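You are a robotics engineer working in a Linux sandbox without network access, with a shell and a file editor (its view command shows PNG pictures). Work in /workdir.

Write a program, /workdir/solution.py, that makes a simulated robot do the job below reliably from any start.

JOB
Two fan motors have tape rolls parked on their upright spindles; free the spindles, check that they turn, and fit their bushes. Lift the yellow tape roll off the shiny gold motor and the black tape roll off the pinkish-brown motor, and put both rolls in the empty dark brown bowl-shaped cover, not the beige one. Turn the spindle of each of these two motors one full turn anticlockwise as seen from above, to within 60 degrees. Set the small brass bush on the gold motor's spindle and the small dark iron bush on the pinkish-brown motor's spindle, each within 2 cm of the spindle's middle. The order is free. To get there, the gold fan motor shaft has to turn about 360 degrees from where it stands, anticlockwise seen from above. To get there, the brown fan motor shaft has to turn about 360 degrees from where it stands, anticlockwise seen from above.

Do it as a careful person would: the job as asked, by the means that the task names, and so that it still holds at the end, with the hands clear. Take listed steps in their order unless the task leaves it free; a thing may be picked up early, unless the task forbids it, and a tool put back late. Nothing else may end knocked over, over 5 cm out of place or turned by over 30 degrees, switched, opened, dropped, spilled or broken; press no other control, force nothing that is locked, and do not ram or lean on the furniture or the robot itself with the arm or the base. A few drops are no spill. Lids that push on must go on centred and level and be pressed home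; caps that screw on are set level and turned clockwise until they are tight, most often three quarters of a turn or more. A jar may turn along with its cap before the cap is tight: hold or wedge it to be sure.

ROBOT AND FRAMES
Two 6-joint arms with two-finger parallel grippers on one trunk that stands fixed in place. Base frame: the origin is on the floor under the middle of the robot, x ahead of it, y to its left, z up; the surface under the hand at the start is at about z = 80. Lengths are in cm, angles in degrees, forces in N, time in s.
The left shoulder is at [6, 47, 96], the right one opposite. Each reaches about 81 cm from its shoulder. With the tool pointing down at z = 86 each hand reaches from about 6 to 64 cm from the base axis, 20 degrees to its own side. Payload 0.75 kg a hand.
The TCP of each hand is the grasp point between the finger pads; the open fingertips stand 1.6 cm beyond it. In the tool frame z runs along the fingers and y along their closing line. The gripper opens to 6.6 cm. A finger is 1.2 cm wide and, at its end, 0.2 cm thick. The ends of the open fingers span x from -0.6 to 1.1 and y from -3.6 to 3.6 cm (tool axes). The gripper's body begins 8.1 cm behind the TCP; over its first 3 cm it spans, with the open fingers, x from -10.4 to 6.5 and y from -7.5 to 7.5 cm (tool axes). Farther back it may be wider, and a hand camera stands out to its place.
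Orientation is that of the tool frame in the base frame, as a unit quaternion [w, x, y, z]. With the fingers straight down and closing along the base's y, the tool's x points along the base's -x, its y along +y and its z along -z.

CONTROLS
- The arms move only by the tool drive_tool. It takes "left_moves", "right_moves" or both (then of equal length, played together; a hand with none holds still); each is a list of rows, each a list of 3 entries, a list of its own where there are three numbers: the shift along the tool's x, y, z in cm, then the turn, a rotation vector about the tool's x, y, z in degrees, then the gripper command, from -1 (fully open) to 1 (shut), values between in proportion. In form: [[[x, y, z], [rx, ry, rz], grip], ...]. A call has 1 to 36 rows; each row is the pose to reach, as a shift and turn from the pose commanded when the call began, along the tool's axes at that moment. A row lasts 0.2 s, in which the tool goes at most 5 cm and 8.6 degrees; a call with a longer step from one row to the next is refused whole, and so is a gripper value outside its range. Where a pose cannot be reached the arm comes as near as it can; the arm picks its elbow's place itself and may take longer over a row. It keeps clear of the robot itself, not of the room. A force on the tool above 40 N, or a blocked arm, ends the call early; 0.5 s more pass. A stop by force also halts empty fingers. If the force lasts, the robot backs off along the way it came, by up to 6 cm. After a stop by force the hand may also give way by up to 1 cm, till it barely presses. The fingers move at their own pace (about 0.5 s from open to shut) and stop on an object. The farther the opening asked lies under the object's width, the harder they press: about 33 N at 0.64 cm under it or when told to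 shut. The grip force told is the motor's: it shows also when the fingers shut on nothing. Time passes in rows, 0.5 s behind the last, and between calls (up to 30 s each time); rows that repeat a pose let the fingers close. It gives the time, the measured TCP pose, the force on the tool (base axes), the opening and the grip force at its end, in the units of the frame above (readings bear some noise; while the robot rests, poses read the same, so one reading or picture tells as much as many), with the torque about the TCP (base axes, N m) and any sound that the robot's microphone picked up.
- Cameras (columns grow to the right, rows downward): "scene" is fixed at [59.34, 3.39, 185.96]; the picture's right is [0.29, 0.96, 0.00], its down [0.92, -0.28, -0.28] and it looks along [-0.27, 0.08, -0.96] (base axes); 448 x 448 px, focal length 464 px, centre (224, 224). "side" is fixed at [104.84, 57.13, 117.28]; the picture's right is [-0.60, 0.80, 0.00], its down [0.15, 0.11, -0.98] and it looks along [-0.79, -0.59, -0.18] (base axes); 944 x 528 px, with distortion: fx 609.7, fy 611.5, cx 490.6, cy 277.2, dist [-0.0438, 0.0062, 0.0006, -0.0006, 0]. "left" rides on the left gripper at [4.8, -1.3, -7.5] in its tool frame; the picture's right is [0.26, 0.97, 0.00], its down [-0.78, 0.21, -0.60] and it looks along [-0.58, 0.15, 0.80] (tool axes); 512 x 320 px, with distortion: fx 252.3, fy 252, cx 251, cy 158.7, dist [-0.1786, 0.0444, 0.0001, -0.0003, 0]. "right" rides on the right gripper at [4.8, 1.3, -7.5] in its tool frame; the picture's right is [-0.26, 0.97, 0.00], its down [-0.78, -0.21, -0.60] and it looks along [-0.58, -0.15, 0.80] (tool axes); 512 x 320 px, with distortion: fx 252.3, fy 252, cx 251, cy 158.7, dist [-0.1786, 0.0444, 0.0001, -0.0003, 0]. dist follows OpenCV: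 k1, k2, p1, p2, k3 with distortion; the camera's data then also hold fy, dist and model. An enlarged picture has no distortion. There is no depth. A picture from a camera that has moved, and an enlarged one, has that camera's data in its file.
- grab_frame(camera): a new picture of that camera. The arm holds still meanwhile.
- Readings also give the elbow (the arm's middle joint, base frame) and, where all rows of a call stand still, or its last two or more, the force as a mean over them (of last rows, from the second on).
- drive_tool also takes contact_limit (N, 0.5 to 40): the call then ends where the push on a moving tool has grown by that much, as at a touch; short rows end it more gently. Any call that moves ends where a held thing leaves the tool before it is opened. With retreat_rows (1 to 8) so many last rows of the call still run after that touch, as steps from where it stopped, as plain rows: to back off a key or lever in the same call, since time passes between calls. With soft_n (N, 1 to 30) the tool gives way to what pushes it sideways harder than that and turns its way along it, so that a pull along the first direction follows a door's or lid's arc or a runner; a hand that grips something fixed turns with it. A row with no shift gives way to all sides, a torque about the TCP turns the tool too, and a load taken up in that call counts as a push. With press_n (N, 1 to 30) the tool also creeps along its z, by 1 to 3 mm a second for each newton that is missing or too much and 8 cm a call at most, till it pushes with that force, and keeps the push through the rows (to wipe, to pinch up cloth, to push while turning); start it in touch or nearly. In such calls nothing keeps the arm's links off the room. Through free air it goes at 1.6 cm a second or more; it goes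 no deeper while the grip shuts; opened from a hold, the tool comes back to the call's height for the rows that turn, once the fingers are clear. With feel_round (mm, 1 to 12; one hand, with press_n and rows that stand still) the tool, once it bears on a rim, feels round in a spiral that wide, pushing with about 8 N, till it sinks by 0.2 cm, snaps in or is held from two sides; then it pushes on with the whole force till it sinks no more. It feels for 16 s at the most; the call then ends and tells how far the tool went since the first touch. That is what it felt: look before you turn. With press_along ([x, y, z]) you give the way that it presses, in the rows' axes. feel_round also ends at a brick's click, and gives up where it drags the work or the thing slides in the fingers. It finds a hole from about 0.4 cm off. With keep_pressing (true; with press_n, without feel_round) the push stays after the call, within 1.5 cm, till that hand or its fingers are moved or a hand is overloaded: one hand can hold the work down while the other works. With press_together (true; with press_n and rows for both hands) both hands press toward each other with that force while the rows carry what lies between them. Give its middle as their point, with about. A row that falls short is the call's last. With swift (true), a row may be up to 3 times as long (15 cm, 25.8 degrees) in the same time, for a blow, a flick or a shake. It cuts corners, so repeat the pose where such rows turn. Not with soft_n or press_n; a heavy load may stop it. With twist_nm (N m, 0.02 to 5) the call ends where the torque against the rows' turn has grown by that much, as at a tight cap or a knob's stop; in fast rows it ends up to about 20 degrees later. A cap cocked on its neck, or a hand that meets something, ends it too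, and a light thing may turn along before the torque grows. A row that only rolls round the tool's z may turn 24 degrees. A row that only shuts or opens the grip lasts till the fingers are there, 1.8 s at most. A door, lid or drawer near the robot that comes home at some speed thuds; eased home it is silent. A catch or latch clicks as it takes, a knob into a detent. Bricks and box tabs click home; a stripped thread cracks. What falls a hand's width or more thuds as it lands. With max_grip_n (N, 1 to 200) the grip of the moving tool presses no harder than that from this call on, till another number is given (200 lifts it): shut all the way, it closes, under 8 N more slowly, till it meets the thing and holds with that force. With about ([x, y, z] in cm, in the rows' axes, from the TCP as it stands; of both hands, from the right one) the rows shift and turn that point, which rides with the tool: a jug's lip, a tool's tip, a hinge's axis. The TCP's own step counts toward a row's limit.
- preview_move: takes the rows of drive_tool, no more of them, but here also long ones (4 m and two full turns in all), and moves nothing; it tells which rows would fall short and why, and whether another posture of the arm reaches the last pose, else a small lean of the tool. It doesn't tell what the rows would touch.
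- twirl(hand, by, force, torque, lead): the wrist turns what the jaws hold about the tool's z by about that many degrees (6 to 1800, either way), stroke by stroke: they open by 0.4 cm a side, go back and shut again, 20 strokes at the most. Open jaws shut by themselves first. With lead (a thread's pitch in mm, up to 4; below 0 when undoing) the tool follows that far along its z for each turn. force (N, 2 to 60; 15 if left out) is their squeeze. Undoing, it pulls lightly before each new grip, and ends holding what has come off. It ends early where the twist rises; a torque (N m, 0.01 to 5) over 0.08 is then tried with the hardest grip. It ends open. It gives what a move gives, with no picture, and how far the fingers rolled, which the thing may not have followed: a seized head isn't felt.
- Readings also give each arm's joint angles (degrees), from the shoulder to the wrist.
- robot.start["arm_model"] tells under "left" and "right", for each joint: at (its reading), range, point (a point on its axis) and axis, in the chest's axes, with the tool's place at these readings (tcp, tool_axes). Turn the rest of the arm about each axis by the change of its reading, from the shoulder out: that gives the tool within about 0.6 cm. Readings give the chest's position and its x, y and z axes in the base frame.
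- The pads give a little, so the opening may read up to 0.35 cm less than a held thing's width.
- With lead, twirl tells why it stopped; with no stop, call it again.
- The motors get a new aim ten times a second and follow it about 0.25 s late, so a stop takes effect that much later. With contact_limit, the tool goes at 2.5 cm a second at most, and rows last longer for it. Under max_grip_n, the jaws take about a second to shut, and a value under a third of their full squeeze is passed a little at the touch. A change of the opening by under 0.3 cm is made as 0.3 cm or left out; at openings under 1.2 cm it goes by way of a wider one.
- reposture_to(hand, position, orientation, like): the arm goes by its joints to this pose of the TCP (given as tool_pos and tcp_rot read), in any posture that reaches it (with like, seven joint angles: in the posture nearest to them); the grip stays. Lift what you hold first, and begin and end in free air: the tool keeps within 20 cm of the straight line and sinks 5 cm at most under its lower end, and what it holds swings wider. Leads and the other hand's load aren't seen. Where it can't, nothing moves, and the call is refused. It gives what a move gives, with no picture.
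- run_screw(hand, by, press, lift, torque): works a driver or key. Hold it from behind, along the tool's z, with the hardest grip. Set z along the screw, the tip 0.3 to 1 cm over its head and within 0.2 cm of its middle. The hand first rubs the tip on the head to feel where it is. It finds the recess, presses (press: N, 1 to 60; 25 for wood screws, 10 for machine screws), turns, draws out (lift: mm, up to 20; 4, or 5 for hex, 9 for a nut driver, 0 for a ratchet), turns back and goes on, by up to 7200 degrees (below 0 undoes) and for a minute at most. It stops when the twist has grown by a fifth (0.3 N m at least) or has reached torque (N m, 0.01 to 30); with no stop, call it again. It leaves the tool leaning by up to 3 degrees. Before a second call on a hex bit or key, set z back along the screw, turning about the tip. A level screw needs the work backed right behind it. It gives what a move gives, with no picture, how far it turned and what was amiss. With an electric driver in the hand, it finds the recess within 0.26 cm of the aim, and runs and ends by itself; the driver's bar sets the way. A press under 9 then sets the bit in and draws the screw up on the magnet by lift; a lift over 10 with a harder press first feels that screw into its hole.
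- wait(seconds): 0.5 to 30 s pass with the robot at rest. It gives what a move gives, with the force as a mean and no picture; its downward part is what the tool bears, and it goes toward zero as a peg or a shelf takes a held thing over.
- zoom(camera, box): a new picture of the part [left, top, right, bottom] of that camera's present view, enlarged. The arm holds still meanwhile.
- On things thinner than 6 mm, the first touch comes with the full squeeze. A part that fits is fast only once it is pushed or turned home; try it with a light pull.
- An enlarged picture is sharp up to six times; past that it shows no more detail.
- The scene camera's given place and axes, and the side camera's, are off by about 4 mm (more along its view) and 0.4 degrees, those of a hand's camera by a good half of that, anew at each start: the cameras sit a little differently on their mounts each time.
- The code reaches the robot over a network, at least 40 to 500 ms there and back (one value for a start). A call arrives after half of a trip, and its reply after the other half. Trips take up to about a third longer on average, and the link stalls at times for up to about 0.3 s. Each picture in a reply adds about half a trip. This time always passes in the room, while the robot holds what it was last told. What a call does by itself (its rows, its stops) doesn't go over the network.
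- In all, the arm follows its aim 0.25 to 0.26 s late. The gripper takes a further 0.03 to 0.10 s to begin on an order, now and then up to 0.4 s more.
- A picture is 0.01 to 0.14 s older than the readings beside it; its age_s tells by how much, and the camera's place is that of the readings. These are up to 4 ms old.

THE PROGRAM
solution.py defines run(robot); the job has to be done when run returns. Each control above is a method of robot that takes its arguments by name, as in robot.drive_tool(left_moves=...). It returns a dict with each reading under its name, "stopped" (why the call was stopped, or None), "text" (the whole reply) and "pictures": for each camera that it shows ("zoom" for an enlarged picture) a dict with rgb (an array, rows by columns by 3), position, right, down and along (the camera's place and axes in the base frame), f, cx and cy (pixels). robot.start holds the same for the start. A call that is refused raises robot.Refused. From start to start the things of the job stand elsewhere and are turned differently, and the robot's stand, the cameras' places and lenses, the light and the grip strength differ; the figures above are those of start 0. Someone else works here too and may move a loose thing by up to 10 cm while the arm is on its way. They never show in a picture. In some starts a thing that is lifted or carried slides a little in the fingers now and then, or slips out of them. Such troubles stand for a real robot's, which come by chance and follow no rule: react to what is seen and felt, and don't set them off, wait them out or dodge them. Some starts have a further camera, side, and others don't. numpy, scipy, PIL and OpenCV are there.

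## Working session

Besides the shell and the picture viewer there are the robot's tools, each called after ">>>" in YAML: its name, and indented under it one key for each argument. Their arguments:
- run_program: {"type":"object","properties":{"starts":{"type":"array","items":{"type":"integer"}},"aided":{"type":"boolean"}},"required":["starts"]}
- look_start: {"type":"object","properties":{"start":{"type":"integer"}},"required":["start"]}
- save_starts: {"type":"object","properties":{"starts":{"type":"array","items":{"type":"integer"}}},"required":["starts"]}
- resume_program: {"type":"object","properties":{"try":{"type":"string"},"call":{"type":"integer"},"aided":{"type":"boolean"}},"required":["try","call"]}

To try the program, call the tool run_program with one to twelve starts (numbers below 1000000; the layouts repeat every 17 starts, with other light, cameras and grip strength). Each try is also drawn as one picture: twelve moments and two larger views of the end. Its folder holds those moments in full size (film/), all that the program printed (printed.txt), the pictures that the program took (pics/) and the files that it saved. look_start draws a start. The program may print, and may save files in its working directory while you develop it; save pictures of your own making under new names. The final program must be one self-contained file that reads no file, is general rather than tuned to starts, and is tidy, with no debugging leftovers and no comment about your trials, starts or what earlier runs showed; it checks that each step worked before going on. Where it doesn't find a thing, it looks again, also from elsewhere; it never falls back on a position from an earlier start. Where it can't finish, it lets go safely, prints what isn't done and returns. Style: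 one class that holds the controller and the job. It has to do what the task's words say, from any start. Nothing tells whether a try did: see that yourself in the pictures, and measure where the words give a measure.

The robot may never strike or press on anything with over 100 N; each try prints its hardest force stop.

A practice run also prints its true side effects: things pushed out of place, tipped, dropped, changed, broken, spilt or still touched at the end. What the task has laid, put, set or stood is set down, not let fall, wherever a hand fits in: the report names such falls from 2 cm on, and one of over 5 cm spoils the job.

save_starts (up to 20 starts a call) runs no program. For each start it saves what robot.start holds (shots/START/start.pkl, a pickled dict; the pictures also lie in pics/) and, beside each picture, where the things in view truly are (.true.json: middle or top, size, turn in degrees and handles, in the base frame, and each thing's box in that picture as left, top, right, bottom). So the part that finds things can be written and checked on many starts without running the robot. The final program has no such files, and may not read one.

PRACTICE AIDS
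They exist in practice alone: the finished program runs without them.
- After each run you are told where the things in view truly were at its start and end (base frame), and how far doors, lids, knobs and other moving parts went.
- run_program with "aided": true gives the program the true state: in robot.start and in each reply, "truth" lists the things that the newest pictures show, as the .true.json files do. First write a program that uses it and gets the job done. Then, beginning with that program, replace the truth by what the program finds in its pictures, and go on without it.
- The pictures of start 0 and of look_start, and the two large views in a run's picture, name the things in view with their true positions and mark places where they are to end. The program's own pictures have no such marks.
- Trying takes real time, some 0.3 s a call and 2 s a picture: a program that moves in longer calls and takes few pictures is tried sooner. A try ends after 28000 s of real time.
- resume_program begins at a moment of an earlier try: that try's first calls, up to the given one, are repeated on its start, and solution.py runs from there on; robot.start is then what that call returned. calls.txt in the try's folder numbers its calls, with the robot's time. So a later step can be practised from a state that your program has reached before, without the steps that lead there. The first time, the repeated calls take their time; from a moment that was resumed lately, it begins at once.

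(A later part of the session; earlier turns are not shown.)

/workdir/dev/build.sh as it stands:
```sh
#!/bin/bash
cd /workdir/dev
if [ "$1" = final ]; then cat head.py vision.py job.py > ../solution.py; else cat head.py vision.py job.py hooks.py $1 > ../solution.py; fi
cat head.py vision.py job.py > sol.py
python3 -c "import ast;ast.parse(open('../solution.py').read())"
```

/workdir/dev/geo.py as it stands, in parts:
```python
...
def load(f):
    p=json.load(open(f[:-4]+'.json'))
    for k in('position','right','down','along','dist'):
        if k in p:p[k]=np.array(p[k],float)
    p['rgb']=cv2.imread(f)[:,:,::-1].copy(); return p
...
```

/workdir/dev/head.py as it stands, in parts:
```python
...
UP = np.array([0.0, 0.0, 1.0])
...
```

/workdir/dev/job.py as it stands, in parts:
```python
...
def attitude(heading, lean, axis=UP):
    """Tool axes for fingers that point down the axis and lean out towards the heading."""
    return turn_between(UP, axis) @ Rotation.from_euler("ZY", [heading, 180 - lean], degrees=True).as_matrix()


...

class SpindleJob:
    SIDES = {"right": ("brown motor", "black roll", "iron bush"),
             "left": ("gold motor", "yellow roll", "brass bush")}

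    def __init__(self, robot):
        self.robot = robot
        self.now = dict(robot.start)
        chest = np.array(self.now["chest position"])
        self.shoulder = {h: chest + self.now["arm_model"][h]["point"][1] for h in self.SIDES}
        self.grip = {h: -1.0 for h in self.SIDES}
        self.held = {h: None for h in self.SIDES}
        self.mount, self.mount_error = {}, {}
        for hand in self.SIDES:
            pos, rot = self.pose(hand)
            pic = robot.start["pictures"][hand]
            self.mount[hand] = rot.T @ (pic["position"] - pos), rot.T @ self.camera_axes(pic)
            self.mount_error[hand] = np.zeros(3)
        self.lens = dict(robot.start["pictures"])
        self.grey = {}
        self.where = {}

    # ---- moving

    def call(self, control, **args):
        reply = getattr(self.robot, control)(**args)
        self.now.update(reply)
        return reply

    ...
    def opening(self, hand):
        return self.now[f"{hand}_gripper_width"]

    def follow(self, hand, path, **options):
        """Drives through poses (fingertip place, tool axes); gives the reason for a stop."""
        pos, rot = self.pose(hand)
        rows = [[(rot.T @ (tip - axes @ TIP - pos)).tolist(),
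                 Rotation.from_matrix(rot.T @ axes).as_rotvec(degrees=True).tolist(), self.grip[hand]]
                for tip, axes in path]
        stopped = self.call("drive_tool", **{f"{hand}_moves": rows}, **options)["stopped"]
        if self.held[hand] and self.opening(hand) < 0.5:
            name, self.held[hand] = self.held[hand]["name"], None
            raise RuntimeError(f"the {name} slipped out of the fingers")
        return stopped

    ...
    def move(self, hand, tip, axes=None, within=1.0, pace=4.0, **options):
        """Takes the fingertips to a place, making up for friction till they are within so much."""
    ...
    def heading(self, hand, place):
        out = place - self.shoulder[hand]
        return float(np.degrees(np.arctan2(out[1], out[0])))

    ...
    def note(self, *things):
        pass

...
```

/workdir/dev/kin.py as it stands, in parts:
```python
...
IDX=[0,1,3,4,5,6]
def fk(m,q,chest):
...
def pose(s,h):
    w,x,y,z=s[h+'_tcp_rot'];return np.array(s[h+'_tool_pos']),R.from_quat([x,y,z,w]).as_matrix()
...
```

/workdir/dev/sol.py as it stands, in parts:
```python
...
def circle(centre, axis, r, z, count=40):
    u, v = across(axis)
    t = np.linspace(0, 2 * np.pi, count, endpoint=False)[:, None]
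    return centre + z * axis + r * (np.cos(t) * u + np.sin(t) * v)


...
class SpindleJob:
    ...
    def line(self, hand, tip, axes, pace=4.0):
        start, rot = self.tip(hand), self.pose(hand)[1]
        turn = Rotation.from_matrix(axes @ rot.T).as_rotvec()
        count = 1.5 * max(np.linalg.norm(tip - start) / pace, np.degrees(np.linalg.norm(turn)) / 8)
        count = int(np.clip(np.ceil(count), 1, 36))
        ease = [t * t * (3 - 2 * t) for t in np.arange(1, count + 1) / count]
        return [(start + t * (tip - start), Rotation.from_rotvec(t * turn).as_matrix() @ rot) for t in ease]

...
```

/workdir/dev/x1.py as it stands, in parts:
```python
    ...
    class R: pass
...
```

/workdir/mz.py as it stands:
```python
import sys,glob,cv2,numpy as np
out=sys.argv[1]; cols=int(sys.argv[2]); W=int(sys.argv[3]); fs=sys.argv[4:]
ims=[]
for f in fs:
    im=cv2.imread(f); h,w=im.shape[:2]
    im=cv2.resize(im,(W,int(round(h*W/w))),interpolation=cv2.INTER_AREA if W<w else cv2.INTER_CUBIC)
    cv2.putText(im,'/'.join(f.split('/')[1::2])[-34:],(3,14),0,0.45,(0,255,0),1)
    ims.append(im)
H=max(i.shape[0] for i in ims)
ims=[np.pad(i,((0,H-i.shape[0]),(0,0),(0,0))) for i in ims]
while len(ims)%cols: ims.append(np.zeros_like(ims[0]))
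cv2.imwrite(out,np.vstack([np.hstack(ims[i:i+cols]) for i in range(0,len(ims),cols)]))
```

```bash
cd /workdir && cat > /tmp/a.py <<'E'
import pickle,numpy as np,sys
from scipy.spatial.transform import Rotation as R
np.set_printoptions(precision=2,suppress=True,linewidth=200)
L=pickle.load(open(sys.argv[1]+'/log.pkl','rb'));a,b=int(sys.argv[2]),int(sys.argv[3]);keys=sys.argv[4:]
TIP=np.array([.3,0,1.65])
for e in L:
    if e['kind']=='move' and a<=e['n']<=b:
        h='right' if 'right_moves' in e['args'] else 'left'
        if h+'_moves' not in e['args']: continue
        s=e['st'];w,x,y,z=s[h+'_tcp_rot'];r=R.from_quat([x,y,z,w]).as_matrix()
        print(e['n'],h[0],len(e['args'][h+'_moves']),np.array(e['args'][h+'_moves'][-1][0]),np.array(e['args'][h+'_moves'][-1][1]).round(1),np.array(s[h+'_tool_pos'])+r@TIP,r[:,2],s[h+'_contact_force'],s[h+'_gripper_width'],s['stopped'] or '')
    if e['kind']=='pic' and a<=e['n']<=b and keys:
        print('pic',e['n'],[(n,t['centre'],t.get('tilt')) for n,t in e['T'].items() if any(k in n for k in keys)])
E
cp /tmp/a.py tl.py; python3 tl.py runs/005_start0 38 64 scorched insul;  python3 tl.py runs/005_start0 169 192 scorched 'tape roll'
```

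```text
pic 38 [('insulating tape roll', [48.1, -11.9, 92.4], 2), ('scorched motor cover', [37.0, 9.0, 82.2], 0)]
39 r 10 [-4.26 23.85  5.51] [ -8.8  -0.8 -19.8] [38.53 10.51 92.54] [ 0.3   0.47 -0.83] [-7.9, -15.8, -2.5] 5.61 
40 r 1 [1.35 0.68 1.53] [-1.4  1.6  0.2] [37.9  10.7  91.13] [ 0.27  0.47 -0.84] [3.1, 5.8, 5.5] 5.61 
41 r 2 [2.1  0.07 2.95] [-0.1  0.8  0.4] [37.73 10.71 87.53] [ 0.26  0.47 -0.84] [1.3, 3.7, 5.1] 5.61 
pic 42 [('insulating tape roll', [37.6, 11.2, 87.7], 4), ('scorched motor cover', [37.0, 9.0, 82.2], 0)]
43 r 1 [ 1.43 -0.26  1.56] [-2.  -3.4  1.7] [37.47 10.38 84.34] [ 0.25  0.51 -0.82] [6.1, 11.6, 1.4] 5.61 
44 r 1 [-0.74 -0.25 -0.87] [-0.2 -1.2  0.2] [37.58 10.04 83.87] [ 0.24  0.52 -0.82] [12.2, 21.9, -4.0] 5.61 
45 r 1 [-1.2   0.07 -1.11] [ 0.4 -1.3 -0.2] [37.92 10.12 85.03] [ 0.26  0.53 -0.81] [5.9, 10.0, -6.1] 5.61 
46 r 1 [-0.39  0.26 -0.27] [-0.2 -0.1 -0.3] [37.93 10.11 85.21] [ 0.26  0.53 -0.81] [0.0, -0.7, -8.6] 5.61 
47 r 1 [-0.29  0.26 -0.12] [-0.3 -0.1 -0.1] [37.73 10.43 85.74] [ 0.25  0.53 -0.81] [-1.9, -5.1, -8.6] 5.61 
48 r 1 [ 0.17 -0.08  0.18] [ 0.2 -0.1 -0. ] [37.78 10.44 85.81] [ 0.25  0.53 -0.81] [1.6, 1.6, -5.4] 5.61 
49 r 1 [ 0.23 -0.05  0.23] [ 0.2 -0.   0.2] [37.85 10.59 85.96] [ 0.26  0.53 -0.8 ] [6.5, 9.9, -1.9] 5.61 
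50 r 8 [ 2.39 -0.06  2.91] [0.  0.4 0.2] [37.98 10.92 84.65] [ 0.28  0.56 -0.78] [4.1, 4.6, 4.4] 5.61 
51 r 5 [ 1.9  -0.06  1.59] [-0.   2.6 -0.1] [37.64 10.53 82.44] [ 0.26  0.54 -0.8 ] [-3.4, -6.8, 6.5] 5.61 
52 r 1 [ 0.18 -0.08  0.17] [0.2 0.4 0.1] [37.64 10.54 82.44] [ 0.26  0.53 -0.8 ] [-6.6, -11.7, 5.9] 5.61 
53 r 1 [ 0.19 -0.09  0.17] [0.1 0.4 0.1] [37.68 10.53 82.42] [ 0.26  0.53 -0.81] [-10.3, -20.4, 8.0] 5.61 
54 r 1 [ 0.19 -0.05  0.14] [-0.1 -0.  -0.5] [37.73 10.62 82.41] [ 0.26  0.53 -0.81] [-0.1, -2.0, 9.7] 5.61 
55 r 1 [ 0.26 -0.05  0.08] [-0.2  0.3 -0.3] [37.73 10.66 82.38] [ 0.26  0.54 -0.8 ] [-2.7, -2.5, 7.9] 5.61 
56 r 1 [ 0.25 -0.06  0.03] [0.  0.6 0.3] [37.76 10.62 82.36] [ 0.26  0.53 -0.8 ] [-1.3, -1.7, 9.1] 5.61 
57 r 1 [0 0 0] [0 0 0] [37.72 10.27 81.65] [ 0.25  0.52 -0.82] [1.7, 2.4, 6.3] 6.51 
58 r 7 [-3.44  0.02 -4.92] [0. 0. 0.] [37.21  9.35 83.73] [ 0.22  0.47 -0.85] [-3.4, -2.7, -9.1] 6.51 
59 r 5 [-2.81 -0.09 -2.83] [ 0.1 -3.8  0.7] [37.8  10.12 87.69] [ 0.25  0.52 -0.82] [0.8, 2.2, -6.0] 6.51 
60 r 1 [0 0 0] [0 0 0] [37.81 10.16 87.77] [ 0.25  0.52 -0.82] [1.1, 2.9, -6.1] 6.51 
61 r 3 [-4.16  0.28 -5.91] [0. 0. 0.] [37.84 10.08 94.94] [ 0.25  0.52 -0.81] [-3.0, -2.9, -8.1] 6.51 
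62 r 11 [ 14.45 -17.23 -14.29] [ 8.7 34.6 19.9] [ 42.83 -16.5   97.99] [-0.    0.03 -1.  ] [15.7, 14.2, 2.8] 6.51 
pic 63 [('insulating tape roll', [37.2, 10.9, 82.3], 5), ('scorched motor cover', [36.6, 8.9, 82.2], 0)]
pic 64 [('insulating tape roll', [37.2, 10.9, 82.3], 5), ('scorched motor cover', [36.6, 8.9, 82.2], 0)]
pic 169 [('yellow tape roll', [53.4, 30.3, 91.2], 0), ('insulating tape roll', [37.2, 10.9, 82.3], 5), ('scorched motor cover', [36.6, 8.9, 82.2], 0)]
170 l 19 [  9.38 -29.05   3.31] [-1.8  0.2 99.4] [35.74  6.21 90.56] [ 0.05 -0.05 -1.  ] [-10.3, 13.9, -1.6] 3.57 
171 l 2 [-0.39 -0.46  3.26] [ 2.3 -1.2  0.5] [35.25  5.65 87.8 ] [ 0.01 -0.05 -1.  ] [1.9, -2.4, 5.5] 3.57 
pic 172 [('yellow tape roll', [35.5, 5.7, 87.8], 3), ('insulating tape roll', [37.2, 10.9, 82.3], 5), ('scorched motor cover', [36.6, 8.9, 82.2], 0)]
173 l 1 [ 0.02 -1.14  1.85] [ 0.9 -2.1 -0.2] [34.22  6.07 85.55] [-0.03 -0.06 -1.  ] [2.1, -6.5, 2.6] 3.57 
174 l 1 [ 0.01 -0.02 -0.36] [-0.6 -0.3 -0.4] [34.09  6.15 85.3 ] [-0.03 -0.06 -1.  ] [6.5, -9.4, 1.3] 3.57 
175 l 1 [-0.01  0.13 -0.61] [-0.6 -0.2 -0.2] [34.13  6.3  85.07] [-0.03 -0.06 -1.  ] [10.8, -15.1, -1.6] 3.57 
176 l 1 [-0.18  0.16 -0.83] [-0.7 -0.1  0.1] [34.16  6.42 85.26] [-0.03 -0.06 -1.  ] [0.4, 0.4, -8.7] 3.57 
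177 l 1 [-0.27  0.2  -0.63] [-0.7 -0.5  0.1] [34.33  6.19 85.92] [-0.02 -0.07 -1.  ] [-0.3, 0.7, -8.6] 3.57 
178 l 7 [-0.11 -0.06  3.32] [-0.  -0.1  0. ] [34.69  5.29 85.3 ] [ 0.01 -0.12 -0.99] [1.4, 0.0, 9.0] 3.57 
179 l 6 [ 0.48 -0.84  2.6 ] [2.7 1.4 0.1] [34.22  5.52 83.09] [-0.01 -0.09 -1.  ] [-0.9, 1.0, 10.6] 3.57 
180 l 2 [ 0.3  -0.23  0.44] [ 0.9  0.6 -0.2] [34.21  5.55 83.08] [-0.01 -0.09 -1.  ] [-4.8, 5.3, 10.8] 3.57 
181 l 2 [ 0.29 -0.2   0.44] [ 0.9  0.4 -0.4] [34.19  5.57 83.07] [-0.01 -0.08 -1.  ] [-2.4, 0.6, 14.5] 3.57 
182 l 2 [ 0.27 -0.18  0.43] [ 0.8  0.4 -0.3] [34.08  5.66 82.95] [-0.02 -0.08 -1.  ] [0.0, -1.4, 17.5] 3.57 
183 l 1 [ 0.24 -0.05  0.32] [ 0.3  0.2 -0.3] [34.09  5.7  82.86] [-0.02 -0.08 -1.  ] [1.9, -7.6, 19.0] 3.57 
184 l 1 [ 0.2  -0.03  0.23] [ 0.3  0.2 -0.2] [34.04  5.81 82.64] [-0.02 -0.07 -1.  ] [-2.7, -1.3, 18.6] 3.6 
185 l 1 [0 0 0] [0 0 0] [33.97  6.93 80.68] [-0.05 -0.02 -1.  ] [4.4, -7.4, 8.4] 4.44 
186 l 6 [ 0.14 -0.27 -5.99] [0. 0. 0.] [33.39  7.98 84.18] [-0.09  0.02 -1.  ] [0.3, -1.4, -7.8] 4.47 
187 l 3 [-0.25  0.65 -2.56] [-2.9 -1.4 -0.3] [34.11  7.46 86.71] [-0.05 -0.02 -1.  ] [0.6, -1.3, -6.1] 4.47 
188 l 1 [0 0 0] [0 0 0] [34.19  7.44 86.83] [-0.05 -0.03 -1.  ] [0.3, -0.8, -6.8] 6.57 
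189 l 4 [-0.39 -0.27 -8.16] [0. 0. 0.] [34.23  7.45 94.83] [-0.05 -0.03 -1.  ] [0.1, 0.1, -8.3] 6.57 
190 l 19 [27.97 -0.62 -1.95] [ -3.9   0.5 -97.7] [46.09 32.33 95.75] [-0.   -0.02 -1.  ] [-1.4, -0.2, -4.7] 6.57 
pic 191 [('yellow tape roll', [33.2, 6.8, 82.2], 9), ('insulating tape roll', [35.8, 11.0, 82.3], 12), ('scorched motor cover', [35.0, 9.4, 82.2], 0)]
pic 192 [('yellow tape roll', [33.2, 6.8, 82.2], 9), ('insulating tape roll', [35.8, 11.0, 82.3], 12), ('scorched motor cover', [35.0, 9.4, 82.2], 0)]
```

```bash
cd /workdir && ls runs/005_start0/film runs/004_start1/pics | head -80 | tr '\n' ' '; python3 - <<'E'
import pickle,cv2,numpy as np
L=pickle.load(open('runs/004_start1/log.pkl','rb'))
k=0
for e in L:
    if 'scorched' in e['tag']:
        cv2.imwrite('pics/b%d.png'%k,e['pic']['rgb'][:,:,::-1]);print(k,e['tag']);k+=1
E
python3 mz.py pics/m1.png 3 600 pics/b[0-3].png runs/005_start0/pics/049_right.png runs/005_start0/pics/202_left.png
```

```text
runs/004_start1/pics: 000_left.json 000_left.png 000_right.json 000_right.png 000_scene.json 000_scene.png 000_side.json 000_side.png 001_zoom.json 001_zoom.png 002_zoom.json 002_zoom.png 003_zoom.json 003_zoom.png 004_zoom.json 004_zoom.png 005_zoom.json 005_zoom.png 006_zoom.json 006_zoom.png 007_zoom.json 007_zoom.png 008_zoom.json 008_zoom.png 009_zoom.json 009_zoom.png 010_zoom.json 010_zoom.png 011_zoom.json 011_zoom.png 012_zoom.json 012_zoom.png 018_left.json 018_left.png 020_left.json 020_left.png 022_left.json 022_left.png 024_left.json 024_left.png 032_right.json 032_right.png 034_right.json 034_right.png 036_right.json 036_right.png 038_right.json 038_right.png  runs/005_start0/film: 00_0s.png 01_8s.png 02_26s.png 03_48s.png 04_71s.png 05_98s.png 06_133s.png 07_169s.png 08_209s.png 09_261s.png 10_343s.png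 11_406s.png 0 scorched motor cover:zscene
1 scorched motor cover:zside
```

View /workdir/pics/m1.png

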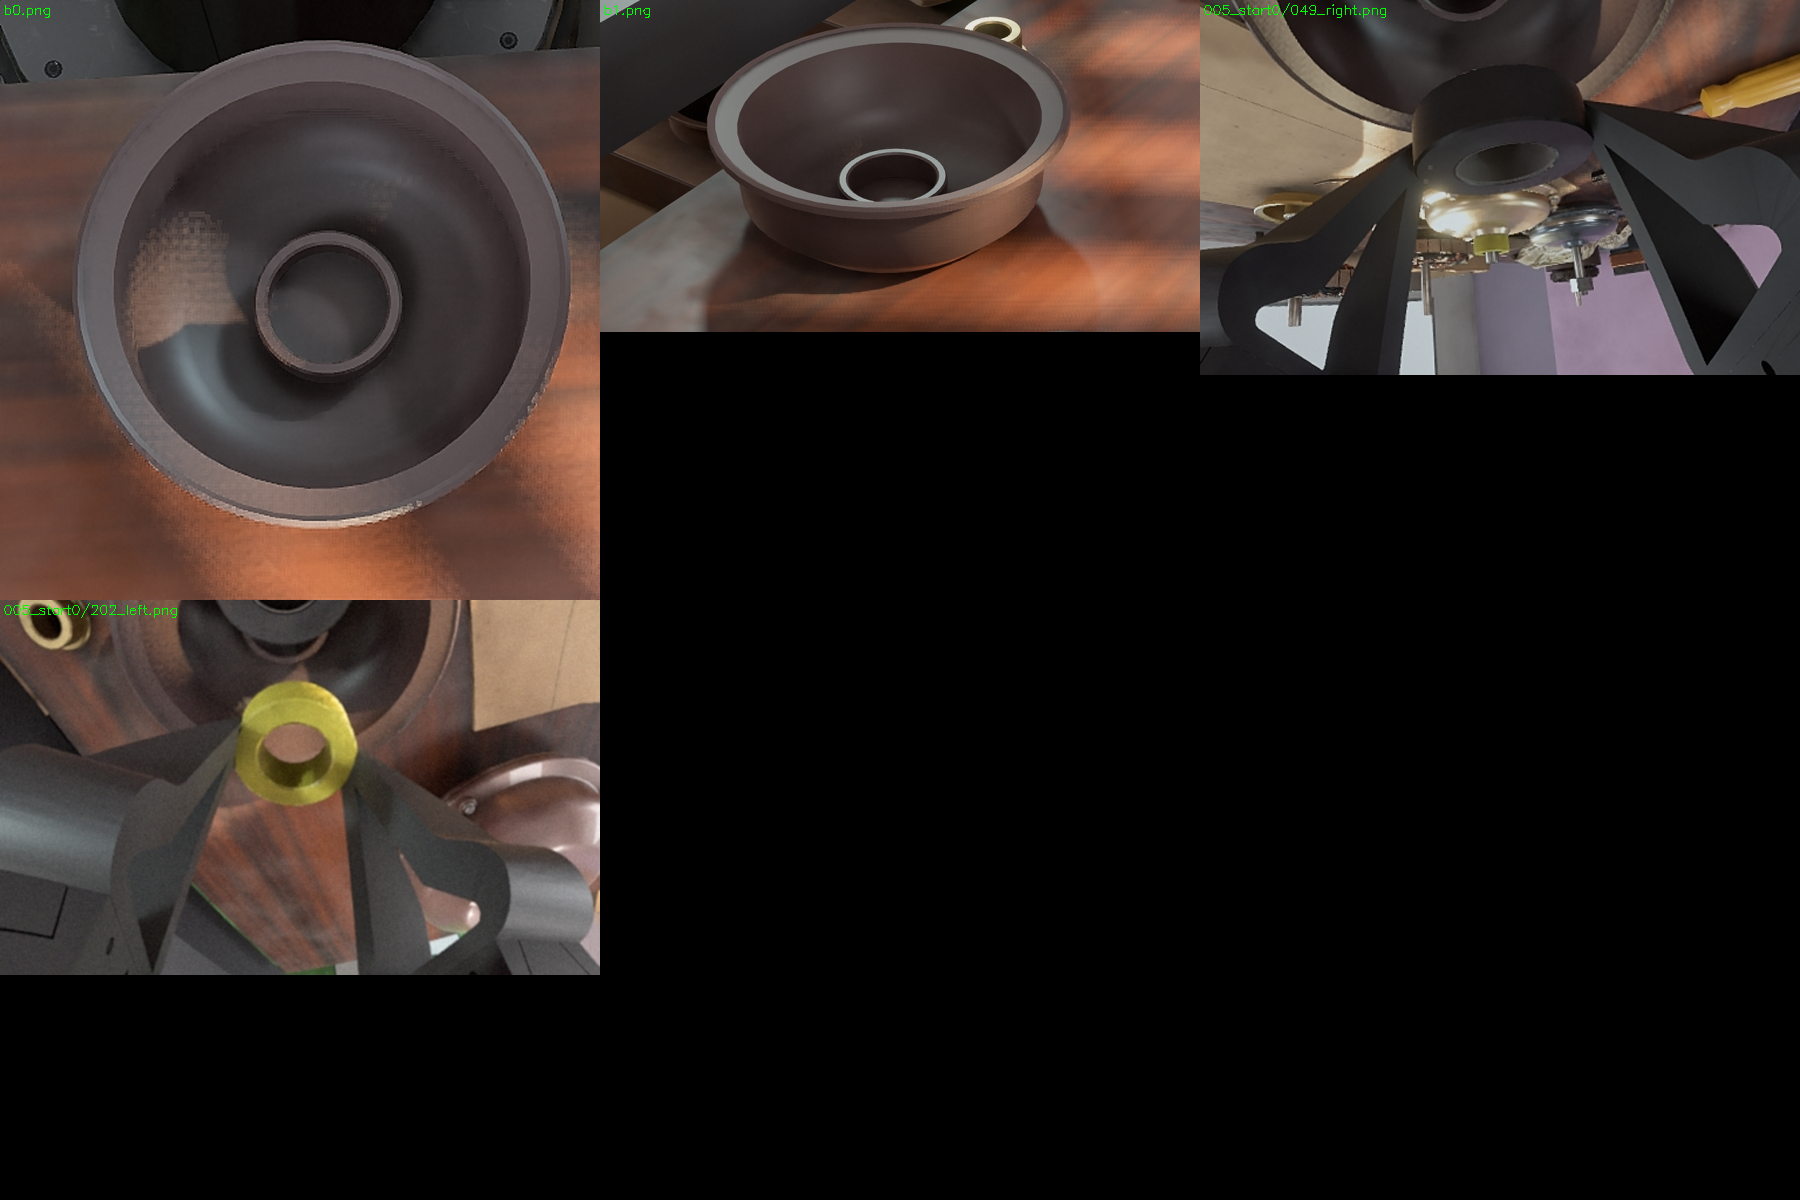

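```bash
cd /workdir/dev && cat > k2.py <<'E'
from kin import *
import sys,cv2
S=pickle.load(open('../shots/0/start.pkl','rb'));L=pickle.load(open('../runs/005_start0/log.pkl','rb'))
im=np.full((600,1800,3),255,np.uint8)
for hi,h in enumerate(('right','left')):
    m=S['arm_model'][h];ch=np.array(S['chest position']);cp,cr=pose(S,h);q0=np.array(S[h+'_joint angles'])[IDX];D=[]
    for e in L:
        if e['kind']!='move' or h+'_moves' not in e['args']: continue
        row=e['args'][h+'_moves'][-1];s=e['st']
        cp=cp+cr@np.array(row[0]);cr=cr@R.from_rotvec(row[1],degrees=True).as_matrix()
        p,r=pose(s,h);q=np.array(s[h+'_joint angles'])[IDX]
        if s['stopped']: cp,cr=p,r;q0=q;continue
        fp,fr,J=fk(m,q,ch)
        dq=np.degrees(np.linalg.solve(J,np.r_[cp-p,R.from_matrix(cr@r.T).as_rotvec()]))
        D.append((q-q0,dq,len(e['args'][h+'_moves']),e['n']));q0=q
    for j in range(6):
        x0,y0=j*300+150,hi*300+150
        cv2.line(im,(x0-140,y0),(x0+140,y0),(200,200,200));cv2.line(im,(x0,y0-140),(x0,y0+140),(200,200,200))
        for t in (-2,-1,1,2): cv2.line(im,(x0-140,y0-60*t),(x0+140,y0-60*t),(235,235,235))
        for d,l,n,k in D:
            cv2.circle(im,(int(x0+25*np.arcsinh(d[j]*3)),int(y0-60*l[j])),2,(0,0,255) if n==1 else (255,0,0),-1)
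        for sg in (1,-1):
            v=[l[j] for d,l,n,k in D if sg*d[j]>.25]
            print(h,j,sg,len(v),np.round(np.percentile(v,[10,50,90]),2))
cv2.imwrite('../pics/a.png',im)
E
python3 k2.py
```

```text
right 0 1 12 [0.2  0.27 0.32]
right 0 -1 13 [-0.22  0.06  0.33]
right 1 1 26 [0.46 0.79 0.94]
right 1 -1 26 [-2.01 -1.48 -0.17]
right 2 1 28 [-0.41  0.27  0.56]
right 2 -1 28 [-1.1  -0.5  -0.07]
right 3 1 28 [-0.77 -0.29  0.03]
right 3 -1 25 [-0.69 -0.51  0.02]
right 4 1 35 [-0.26  0.06  0.5 ]
right 4 -1 38 [-0.61 -0.16  0.31]
right 5 1 30 [-0.08  0.2   0.43]
right 5 -1 20 [-0.31  0.11  0.67]
left 0 1 12 [0.27 0.35 0.44]
left 0 -1 18 [0.02 0.14 1.11]
left 1 1 24 [0.12 0.38 0.71]
left 1 -1 18 [-2.32 -1.7   0.01]
left 2 1 32 [-0.37  0.25  0.46]
left 2 -1 27 [-0.74 -0.38  0.07]
left 3 1 27 [-0.56 -0.23  0.45]
left 3 -1 18 [-0.64 -0.42  0.14]
left 4 1 35 [-0.27  0.04  0.42]
left 4 -1 37 [-0.58 -0.16  0.18]
left 5 1 26 [-0.22  0.24  0.58]
left 5 -1 28 [-0.49 -0.11  0.23]
```

View /workdir/pics/a.png

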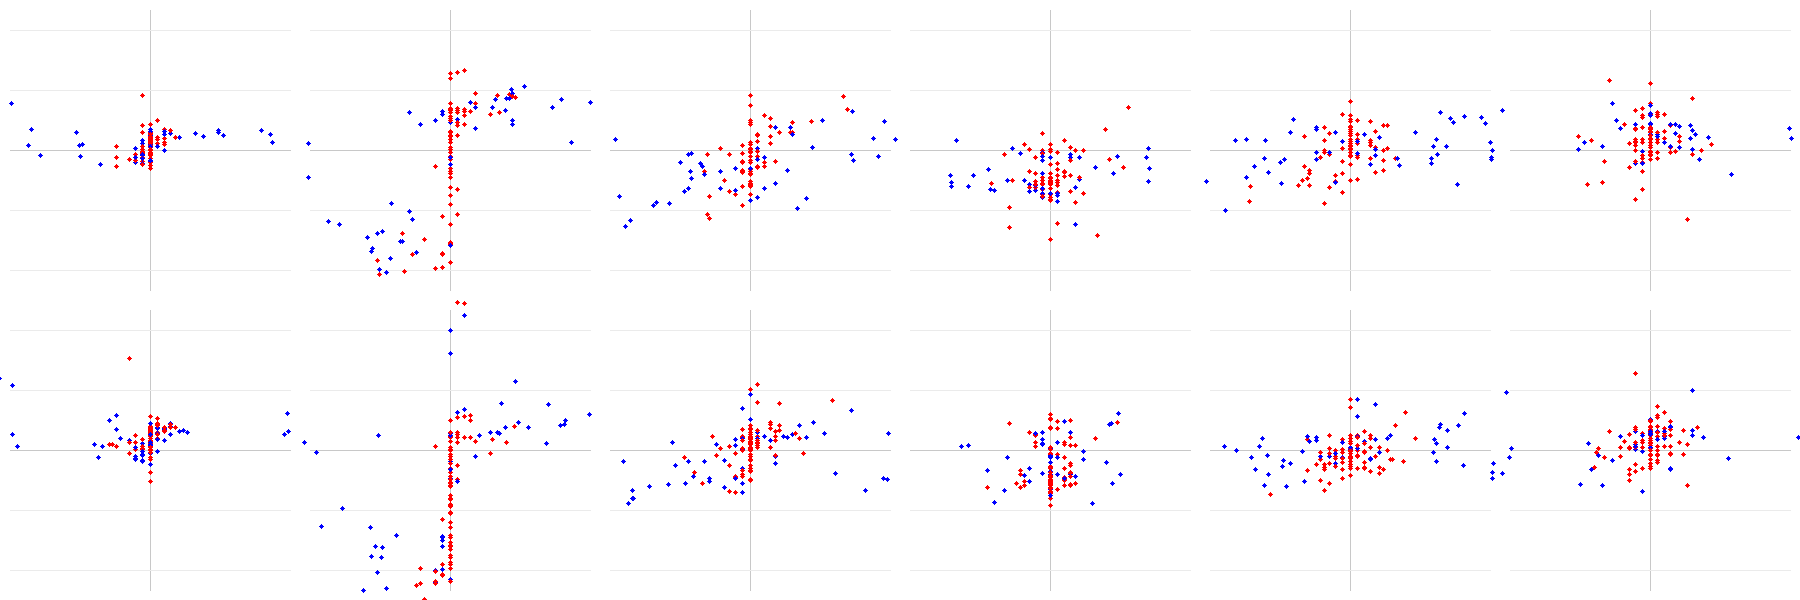

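```bash
cd /workdir/dev && cp job.py job_v1.py && python3 - <<'E'
s=open('head.py').read()
s+='''
# The six joints among the readings, how far each trails its command when it runs backwards and
# forwards (first guesses), and the least move worth asking of it.
JOINTS = [0, 1, 3, 4, 5, 6]
LAG = np.array([[-0.15, -1.7, -0.5, -0.2, -0.2, -0.2], [0.15, 0.7, 0.35, 0.2, 0.2, 0.2]])
LEAST = np.array([0.02, 0.1, 0.05, 0.05, 0.05, 0.1])
'''
open('head.py','w').write(s)
s=open('job.py').read()
s=s.replace('''class SpindleJob:''','''def jacobian(model, angles):
    """The shift of the fingertips and the turn of the tool for a degree of each joint."""
    rot, shift, axes, points = np.eye(3), np.zeros(3), [], []
    for i, angle in zip(JOINTS, angles):
        axis, point = rot @ model["axis"][i], rot @ model["point"][i] + shift
        turn = Rotation.from_rotvec(axis * (angle - model["at"][i]), degrees=True).as_matrix()
        rot, shift = turn @ rot, turn @ (shift - point) + point
        axes.append(axis)
        points.append(point)
    tip = rot @ (model["tcp"] + TIP @ model["tool_axes"]) + shift
    return np.hstack([np.radians(np.cross(axes, tip - points)), axes]).T


def difference(pose, other):
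    """The shift and turn that lead from one (place, axes) to another."""
    return np.r_[other[0] - pose[0], Rotation.from_matrix(other[1] @ pose[1].T).as_rotvec(degrees=True)]


def advanced(pose, step):
    return pose[0] + step[:3], Rotation.from_rotvec(step[3:], degrees=True).as_matrix() @ pose[1]


class SpindleJob:''')
a=s.index('    def follow(');b=s.index('        if self.held[hand] and self.opening(hand) < 0.5:')
s=s[:a]+'''    def follow(self, hand, path, learn=True, **options):
        """Drives through poses (fingertip place, tool axes); gives the reason for a stop.
        Each joint is commanded ahead by as much as friction makes it trail."""
        model, lag = self.model[hand], self.lag[hand]
        last, aims = (self.tip(hand), self.pose(hand)[1]), [self.aim[hand]]
        angles = np.array(self.now[f"{hand}_joint angles"])[JOINTS]
        way, pending = np.zeros(6), np.zeros(6)
        for pose in path:
            moves = jacobian(model, angles)
            change = np.linalg.solve(moves, difference(last, pose))
            angles, pending, last = angles + change, pending + change, pose
            way = np.where(abs(pending) > LEAST, np.sign(pending), way)
            pending[way * pending > 0] = 0
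            aim = advanced(pose, moves @ (lag.mean(0) + way * (lag[1] - lag[0]) / 2))
            step = difference(aims[-1], aim)
            count = int(max(np.linalg.norm(step[:3]) / 4.5, np.linalg.norm(step[3:]) / 8.4)) + 1
            aims += [advanced(aims[-1], step * (k + 1) / count) for k in range(count)]
        aims, stopped = aims[1:], None
        while aims and not stopped:
            tip, rot = self.aim[hand]
            rows = [[(rot.T @ (place - axes @ TIP - tip) + TIP).tolist(),
                     Rotation.from_matrix(rot.T @ axes).as_rotvec(degrees=True).tolist(), self.grip[hand]]
                    for place, axes in aims[:36]]
            stopped = self.call("drive_tool", **{f"{hand}_moves": rows}, **options)["stopped"]
            reached = self.tip(hand), self.pose(hand)[1]
            self.aim[hand], aims = reached if stopped else aims[:36][-1], aims[36:]
        if learn and not stopped:
            trail = np.linalg.solve(moves, difference(reached, self.aim[hand]))
            for row, sign in enumerate((-1, 1)):
                lag[row] += 0.6 * (way == sign) * np.clip(trail - lag[row], -1, 1)
'''+s[b:]
s=s.replace('''        self.lens = dict(robot.start["pictures"])
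''','''        self.lens = dict(robot.start["pictures"])
        self.model = self.now["arm_model"]
        self.lag = {h: LAG.copy() for h in self.SIDES}
        self.aim = {h: (self.tip(h), self.pose(h)[1]) for h in self.SIDES}
''')
open('job.py','w').write(s)
E
cat > x2.py <<'E'


def run(robot):
    job=SpindleJob(robot)
    rnd=np.random.default_rng(1)
    try:
        for h,c,lean in (('left',np.array([53.,30,99]),0),('right',np.array([48.,-12,99]),16)):
            axes=attitude(job.heading(h,c),lean)
            def go(tip,n,tag,pre=None):
                s,r=job.tip(h),job.pose(h)[1]
                path=[]
                if pre is not None:
                    d=difference((s,r),(tip+pre,axes)); path+=[advanced((s,r),d*t*t*(3-2*t)) for t in np.arange(1,4)/3]; s,r=tip+pre,axes
                d=difference((s,r),(tip,axes))
                path+=[advanced((s,r),d*t*t*(3-2*t)) for t in np.arange(1,n+1)/n]
                job.follow(h,path)
                job.note(h,tag,'d',d[:3],'err',difference((tip,axes),(job.tip(h),job.pose(h)[1])))
            job.move(h,c,axes,within=5); job.note('first',job.tip(h)-c)
            for k in range(6):
                t=c+rnd.normal(size=3)*2; go(t,6,'big'); go(t,3,'fix')
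            job.note(job.lag[h])
            go(c,6,'big')
            for n in (2,6):
                for k in range(8): go(c+np.r_[rnd.normal(size=2)*.15,0],n,'small%d'%n)
            for k in range(8): go(c+np.r_[rnd.normal(size=2)*.15,0],6,'stroke',pre=UP*1.0)
            for k in range(4):
                go(c+UP*2,4,'up'); go(c+.5*UP,5,'down'); go(c,4,'down2'); go(c-.5*UP,4,'down3')
            job.note(job.lag[h])
    finally: _pk.dump(_LOG, open('log.pkl', 'wb'))
E
./build.sh x2.py
```

```text
(no output)
```

>>> run_program:
  starts: [3]
  aided: true

```text
start 3: the program ran to its end; ended at 187 s after 108 calls; force stops 0; side effects: none; picture: runs/007_start3/film.png
truly, at the start (base frame, cm): yellow tape roll middle [53.5, 30.2, 87.3], turned -90.0 degrees; cover top [30.8, 6.0, 80.4], turned 5.0 degrees; insulating tape roll middle [48.0, -12.0, 89.3], turned -90.0 degrees; gold fan motor shaft middle [53.5, 30.2, 87.9], turned to 0.0 degrees (shut 0.0, open 360.0); brown fan motor shaft middle [48.0, -12.0, 89.5], turned to 0.0 degrees (shut 0.0, open 360.0); brass shaft bush middle [36.4, 17.2, 80.7], turned 91.0 degrees; gold fan motor middle [53.5, 30.2, 83.3], turned -70.0 degrees; iron shaft bush middle [22.8, -13.5, 80.7], turned 2.0 degrees; brown fan motor middle [48.0, -12.0, 84.2], turned -90.0 degrees; yellow screwdriver middle [33.5, 27.3, 81.2], turned 85.0 degrees; scorched motor cover middle [30.8, 6.0, 82.2], turned 5.0 degrees; teal nose pliers middle [35.0, 36.5, 80.8], turned -5.0 degrees; teal nose pliers handle middle [33.3, 38.8, 81.6], turned to 1.0 degrees (shut 0.0, open 34.0); red nose pliers middle [35.5, 39.5, 80.5], turned -15.0 degrees; red nose pliers handle middle [34.6, 41.9, 80.5], turned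 to 2.0 degrees (shut 0.0, open 34.0); slate fan motor shaft middle [51.8, 50.5, 92.0], turned to 0.0 degrees (shut 0.0, open 360.0)
truly, at the end (base frame, cm): yellow tape roll middle [53.5, 30.2, 87.3], turned -90.0 degrees; cover top [30.8, 6.0, 80.4], turned 5.0 degrees; insulating tape roll middle [48.0, -12.0, 89.3], turned -90.0 degrees; gold fan motor shaft middle [53.5, 30.2, 87.9], turned to 0.0 degrees (shut 0.0, open 360.0); brown fan motor shaft middle [48.0, -12.0, 89.5], turned to 0.0 degrees (shut 0.0, open 360.0); brass shaft bush middle [36.4, 17.2, 80.7], turned 91.0 degrees; gold fan motor middle [53.5, 30.2, 83.3], turned -70.0 degrees; iron shaft bush middle [22.8, -13.5, 80.7], turned 2.0 degrees; brown fan motor middle [48.0, -12.0, 84.2], turned -90.0 degrees; wound stator middle [70.2, 34.2, 87.9], turned -80.0 degrees; slate fan motor shaft middle [51.8, 50.5, 92.0], turned to 0.0 degrees (shut 0.0, open 360.0); threading wire middle [59.3, 17.9, 80.5], turned -90.0 degrees; cardboard sheet middle [62.2, 21.2, 80.1], turned -90.0 degrees; wound stator middle [70.6, 15.1, 87.9], turned -80.0 degrees; grey motor cover middle [70.2, 34.2, 81.8], turned -90.0 degrees; slate fan motor middle [51.8, 50.5, 83.3], turned -40.0 degrees
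truly, parts that move: gold fan motor shaft turns from 0 (shut) to 360 (open) degrees: 0 at the start, 0 to 0 on the way, 0 at the end; brown fan motor shaft turns from 0 (shut) to 360 (open) degrees: 0 at the start, 0 to 0 on the way, 0 at the end; teal nose pliers handle turns from 0 (shut) to 34 (open) degrees: 1 at the start, 1 to 1 on the way, 1 at the end; red nose pliers handle turns from 0 (shut) to 34 (open) degrees: 2 at the start, 2 to 2 on the way, 2 at the end; slate fan motor shaft turns from 0 (shut) to 360 (open) degrees: 0 at the start, 0 to 0 on the way, 0 at the end
```

```bash
cd /workdir && cut -d']' -f2- runs/007_start3/notes.txt | tr -d ',' | cut -c1-140
```

```text
 first [-0.03 -0.05 -0.21]
 left big d [0.73 1.7 0.87] err [0.01 -0.12 0.12 -0.79 0.14 -0.15]
 left fix d [-0.01 0.12 -0.12] err [0.06 0.09 -0.17 -0.23 0.04 -0.15]
 left big d [-3.35 0.07 0.4] err [0.09 0.11 0.04 0.34 -0.06 -0.03]
 left fix d [-0.09 -0.11 -0.04] err [0.01 -0.02 -0.03 0.04 0.23 -0.03]
 left big d [1.52 -0.63 -0.13] err [0.05 -0.03 -0.18 -0.13 -0.09 -0.03]
 left fix d [-0.05 0.03 0.18] err [-0.01 -0.0 0.08 -0.09 0.13 -0.03]
 left big d [1.67 -1.1 0.28] err [-0.05 -0.05 -0.28 0.04 0.23 -0.15]
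 left fix d [0.05 0.05 0.28] err [-0.01 -0.06 -0.23 0.04 0.23 0.19]
 left big d [-2.05 -0.32 -1.83] err [0.04 -0.07 -0.11 0.06 0.34 0.3]
 left fix d [-0.04 0.07 0.11] err [-0.05 -0.02 0.02 0.04 0.23 0.3]
 left big d [2.72 0.43 0.36] err [-0.12 -0.08 -0.03 0.04 0.23 -0.15]
 left fix d [0.12 0.08 0.03] err [0.13 -0.1 0.09 -0.19 -0.43 0.08]
 [[0.01 -2.27 -0.38 -0.74 -0.54 0.04] [0.28 0.36 0.95 -0.3 0.04 0.31]]
 left big d [-1.33 0.02 0.49] err [0.01 -0.07 -0.05 -0.17 -0.32 -0.03]
 left small2 d [-0.12 0.03 0.05] err [0.14 0.01 -0.03 -0.06 -0.34 -0.03]
 left small2 d [-0.03 -0.01 0.03] err [-0.0 0.01 0.11 0.11 -0.02 -0.03]
 left small2 d [0.2 0.19 -0.11] err [-0.08 -0.09 -0.06 -0.07 0.25 -0.03]
 left small2 d [-0.52 -0.34 0.06] err [0.02 0.09 -0.05 0.06 0.34 -0.03]
 left small2 d [0.36 0.13 0.05] err [0.06 0.04 -0.12 -0.09 0.13 -0.03]
 left small2 d [-0.0 0.05 0.12] err [0.01 0.06 -0.07 0.15 0.21 -0.15]
 left small2 d [0.28 -0.26 0.07] err [-0.02 -0.12 0.0 0.06 0.34 -0.15]
 left small2 d [-0.36 0.59 -0.0] err [0.01 0.03 0.19 -0.06 -0.34 -0.15]
 left small6 d [0.14 -0.24 -0.19] err [0.0 0.06 0.03 -0.13 -0.09 0.3]
 left small6 d [-0.18 -0.4 -0.03] err [-0.02 0.02 0.04 0.23 -0.04 0.3]
 left small6 d [0.13 0.24 -0.04] err [-0.07 -0.05 -0.09 0.11 -0.02 0.3]
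 left small6 d [-0.14 -0.07 0.09] err [-0.04 -0.05 -0.08 -0.21 0.15 -0.15]
 left small6 d [0.22 0.01 0.08] err [-0.01 -0.08 -0.0 -0.25 -0.07 -0.15]
 left small6 d [0.01 0.24 0.0] err [0.03 0.2 -0.03 0.36 0.05 0.19]
 left small6 d [-0.01 -0.29 0.03] err [-0.02 0.07 0.29 0.11 -0.02 -0.03]
 left small6 d [0.1 0.14 -0.29] err [-0.03 0.0 -0.18 0.09 -0.13 -0.03]
 left stroke d [0.0 0.0 -1.0] err [-0.07 -0.09 0.48 -0.25 -0.07 -0.15]
 left stroke d [0.0 0.0 -1.0] err [0.04 -0.0 0.19 -0.06 -0.34 0.08]
 left stroke d [0.0 0.0 -1.0] err [-0.06 -0.08 -0.15 -0.11 0.02 0.08]
 left stroke d [0.0 0.0 -1.0] err [0.04 0.04 0.37 -0.04 -0.23 -0.03]
 left stroke d [0.0 0.0 -1.0] err [0.01 -0.01 -0.27 0.02 0.11 -0.15]
 left stroke d [0.0 0.0 -1.0] err [0.07 0.08 0.41 -0.29 -0.3 0.08]
 left stroke d [0.0 0.0 -1.0] err [-0.09 -0.01 -0.04 0.15 0.21 -0.03]
 left stroke d [0.0 0.0 -1.0] err [-0.03 -0.01 0.19 -0.02 -0.11 -0.03]
 left up d [-0.0 0.08 1.81] err [-0.07 -0.05 -0.18 -0.23 0.04 -0.03]
 left down d [0.07 0.05 -1.32] err [0.01 -0.04 -0.37 -0.07 0.25 -0.03]
 left down2 d [-0.01 0.04 -0.13] err [0.02 -0.05 -0.09 -0.07 0.25 -0.03]
 left down3 d [-0.02 0.05 -0.41] err [0.11 -0.06 0.09 -0.11 0.02 -0.03]
 left up d [-0.11 0.06 2.41] err [-0.01 0.11 -0.05 0.23 -0.04 -0.03]
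 left down d [0.01 -0.11 -1.45] err [-0.04 0.09 -0.13 0.23 -0.04 -0.03]
 left down2 d [0.04 -0.09 -0.37] err [-0.07 0.02 -0.1 0.0 0.0 -0.03]
 left down3 d [0.07 -0.02 -0.4] err [-0.02 -0.02 -0.06 -0.11 0.02 -0.15]
 left up d [0.02 0.02 2.56] err [-0.03 -0.05 -0.03 -0.02 -0.11 -0.03]
 left down d [0.03 0.05 -1.47] err [0.02 -0.08 0.16 -0.15 -0.21 0.08]
 left down2 d [-0.02 0.08 -0.66] err [0.0 -0.04 -0.0 -0.13 -0.09 0.08]
 left down3 d [-0.0 0.04 -0.5] err [0.04 -0.07 0.03 -0.13 -0.09 0.08]
 left up d [-0.04 0.07 2.47] err [0.01 -0.02 -0.04 0.13 0.09 0.08]
 left down d [-0.01 0.02 -1.46] err [0.01 0.02 0.08 0.13 0.09 0.08]
 left down2 d [-0.01 -0.02 -0.58] err [-0.07 0.03 -0.07 0.0 0.0 0.08]
 left down3 d [0.07 -0.03 -0.43] err [0.02 -0.08 -0.09 -0.11 0.02 0.08]
 [[0.03 -2.0 -0.44 -0.59 -0.11 -0.09] [0.25 0.31 0.41 -0.33 0.33 0.25]]
 first [0.14 -0.04 -0.23]
 right big d [0.33 1.56 -3.07] err [0.01 -0.01 0.14 0.38 -0.12 -0.09]
 right fix d [-0.01 0.01 -0.14] err [-0.05 -0.02 0.03 0.3 0.09 -0.08]
 right big d [0.08 0.95 2.67] err [-0.08 -0.07 -0.21 -0.37 0.23 -0.07]
 right fix d [0.08 0.07 0.21] err [-0.0 0.13 0.18 0.2 0.05 -0.1]
 right big d [-2.13 -1.08 0.93] err [0.22 0.07 0.26 0.42 -0.23 -0.1]
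 right fix d [-0.22 -0.07 -0.26] err [-0.01 0.04 0.2 -0.02 -0.16 0.23]
 right big d [3.42 -2.24 -3.68] err [-0.16 0.05 -0.25 -0.16 -0.1 0.22]
 right fix d [0.16 -0.05 0.25] err [-0.23 -0.01 -0.43 -0.11 0.8 0.12]
 right big d [-1.78 -0.2 4.94] err [0.12 -0.03 0.33 0.03 -0.25 0.08]
 right fix d [-0.12 0.03 -0.33] err [-0.04 -0.07 -0.03 -0.19 0.03 0.08]
 right big d [0.65 -2.3 -3.91] err [0.07 -0.06 0.33 0.2 -0.07 0.11]
 right fix d [-0.07 0.06 -0.33] err [-0.05 0.04 0.02 0.33 -0.02 0.02]
 [[-0.0 -1.76 0.08 -0.58 -0.22 0.03] [0.34 0.69 0.22 -0.38 -0.08 0.36]]
 right big d [-0.34 3.22 2.37] err [-0.1 -0.1 -0.45 -0.41 0.33 -0.07]
 right small2 d [0.23 0.2 0.45] err [-0.04 -0.06 -0.25 -0.26 0.27 -0.06]
 right small2 d [-0.19 -0.04 0.25] err [0.06 0.04 0.02 -0.06 0.1 -0.16]
 right small2 d [0.1 0.03 -0.02] err [0.04 0.02 0.06 0.08 -0.35 -0.04]
 right small2 d [0.02 -0.05 -0.06] err [0.06 -0.02 0.1 0.1 -0.35 -0.14]
 right small2 d [-0.2 -0.06 -0.1] err [-0.06 0.03 0.09 0.14 0.15 0.01]
 right small2 d [0.24 -0.33 -0.09] err [-0.13 -0.04 -0.06 -0.32 0.35 0.2]
 right small2 d [-0.05 0.39 0.06] err [0.2 0.13 0.61 0.51 -0.58 0.14]
 right small2 d [-0.39 -0.08 -0.61] err [0.03 0.06 -0.01 -0.08 -0.15 -0.29]
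 right small6 d [0.09 0.02 0.01] err [0.04 -0.12 -0.23 -0.34 0.25 -0.32]
 right small6 d [0.04 0.09 0.23] err [0.06 -0.01 0.01 -0.02 -0.16 0.23]
 right small6 d [0.14 -0.03 -0.01] err [-0.08 0.05 -0.21 -0.19 0.03 0.08]
 right small6 d [-0.24 -0.34 0.21] err [0.01 -0.05 0.02 -0.05 -0.04 0.09]
 right small6 d [0.38 0.26 -0.02] err [-0.09 -0.08 -0.08 0.1 -0.1 0.1]
 right small6 d [-0.27 0.12 0.08] err [-0.15 -0.2 -0.04 -0.31 0.35 0.09]
 right small6 d [0.22 0.31 0.04] err [0.17 0.15 0.06 0.06 0.0 0.1]
 right small6 d [-0.13 -0.28 -0.06] err [0.14 -0.0 0.13 0.14 -0.21 0.09]
 right stroke d [0.0 0.0 -1.0] err [-0.0 0.03 -0.06 -0.01 -0.14 0.08]
 right stroke d [0.0 0.0 -1.0] err [0.0 0.04 -0.3 0.17 0.04 0.12]
 right stroke d [0.0 0.0 -1.0] err [-0.01 -0.01 0.09 0.18 0.05 0.01]
 right stroke d [0.0 0.0 -1.0] err [0.03 0.03 0.16 0.33 -0.02 0.02]
 right stroke d [0.0 0.0 -1.0] err [-0.0 -0.02 -0.06 0.07 0.01 -0.01]
 right stroke d [0.0 0.0 -1.0] err [-0.04 -0.04 0.22 0.33 -0.02 0.02]
 right stroke d [0.0 0.0 -1.0] err [0.03 -0.04 0.02 -0.12 -0.18 0.07]
 right stroke d [0.0 0.0 -1.0] err [-0.11 0.11 0.07 -0.18 0.04 -0.03]
 right up d [0.16 -0.19 1.93] err [-0.14 -0.03 0.26 0.01 0.24 -0.14]
 right down d [0.14 0.03 -1.76] err [-0.0 -0.02 0.26 -0.11 0.04 0.34]
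 right down2 d [0.0 0.02 -0.76] err [0.11 0.0 0.14 -0.06 -0.28 -0.05]
 right down3 d [-0.11 -0.0 -0.64] err [0.02 -0.02 -0.14 -0.18 0.04 -0.03]
 right up d [-0.02 0.02 2.64] err [-0.12 0.04 0.06 0.25 0.19 0.03]
 right down d [0.12 -0.04 -1.56] err [-0.01 0.02 -0.08 0.16 0.16 -0.09]
 right down2 d [0.01 -0.02 -0.42] err [-0.0 -0.0 -0.17 0.09 0.01 -0.11]
 right down3 d [0.0 0.0 -0.33] err [0.0 -0.06 -0.05 -0.1 0.2 -0.15]
 right up d [-0.0 0.06 2.55] err [0.01 0.01 0.24 0.08 -0.35 -0.04]
 right down d [-0.01 -0.01 -1.74] err [0.03 0.01 0.0 0.13 -0.09 -0.12]
 right down2 d [-0.03 -0.01 -0.5] err [0.03 0.03 -0.01 0.13 -0.09 -0.12]
 right down3 d [-0.03 -0.03 -0.49] err [0.01 0.0 0.02 0.13 -0.09 -0.12]
 right up d [-0.01 -0.0 2.48] err [0.07 -0.06 -0.18 -0.1 -0.18 -0.04]
 right down d [-0.07 0.06 -1.32] err [0.01 -0.06 0.15 -0.18 0.04 -0.03]
 right down2 d [-0.01 0.06 -0.65] err [0.02 -0.04 0.18 -0.17 0.06 -0.18]
 right down3 d [-0.02 0.04 -0.68] err [-0.06 -0.07 -0.19 -0.26 0.27 -0.06]
 [[0.04 -1.48 -0.35 -0.62 -0.84 -0.1] [0.23 0.64 0.78 -0.16 0.13 0.29]]
```

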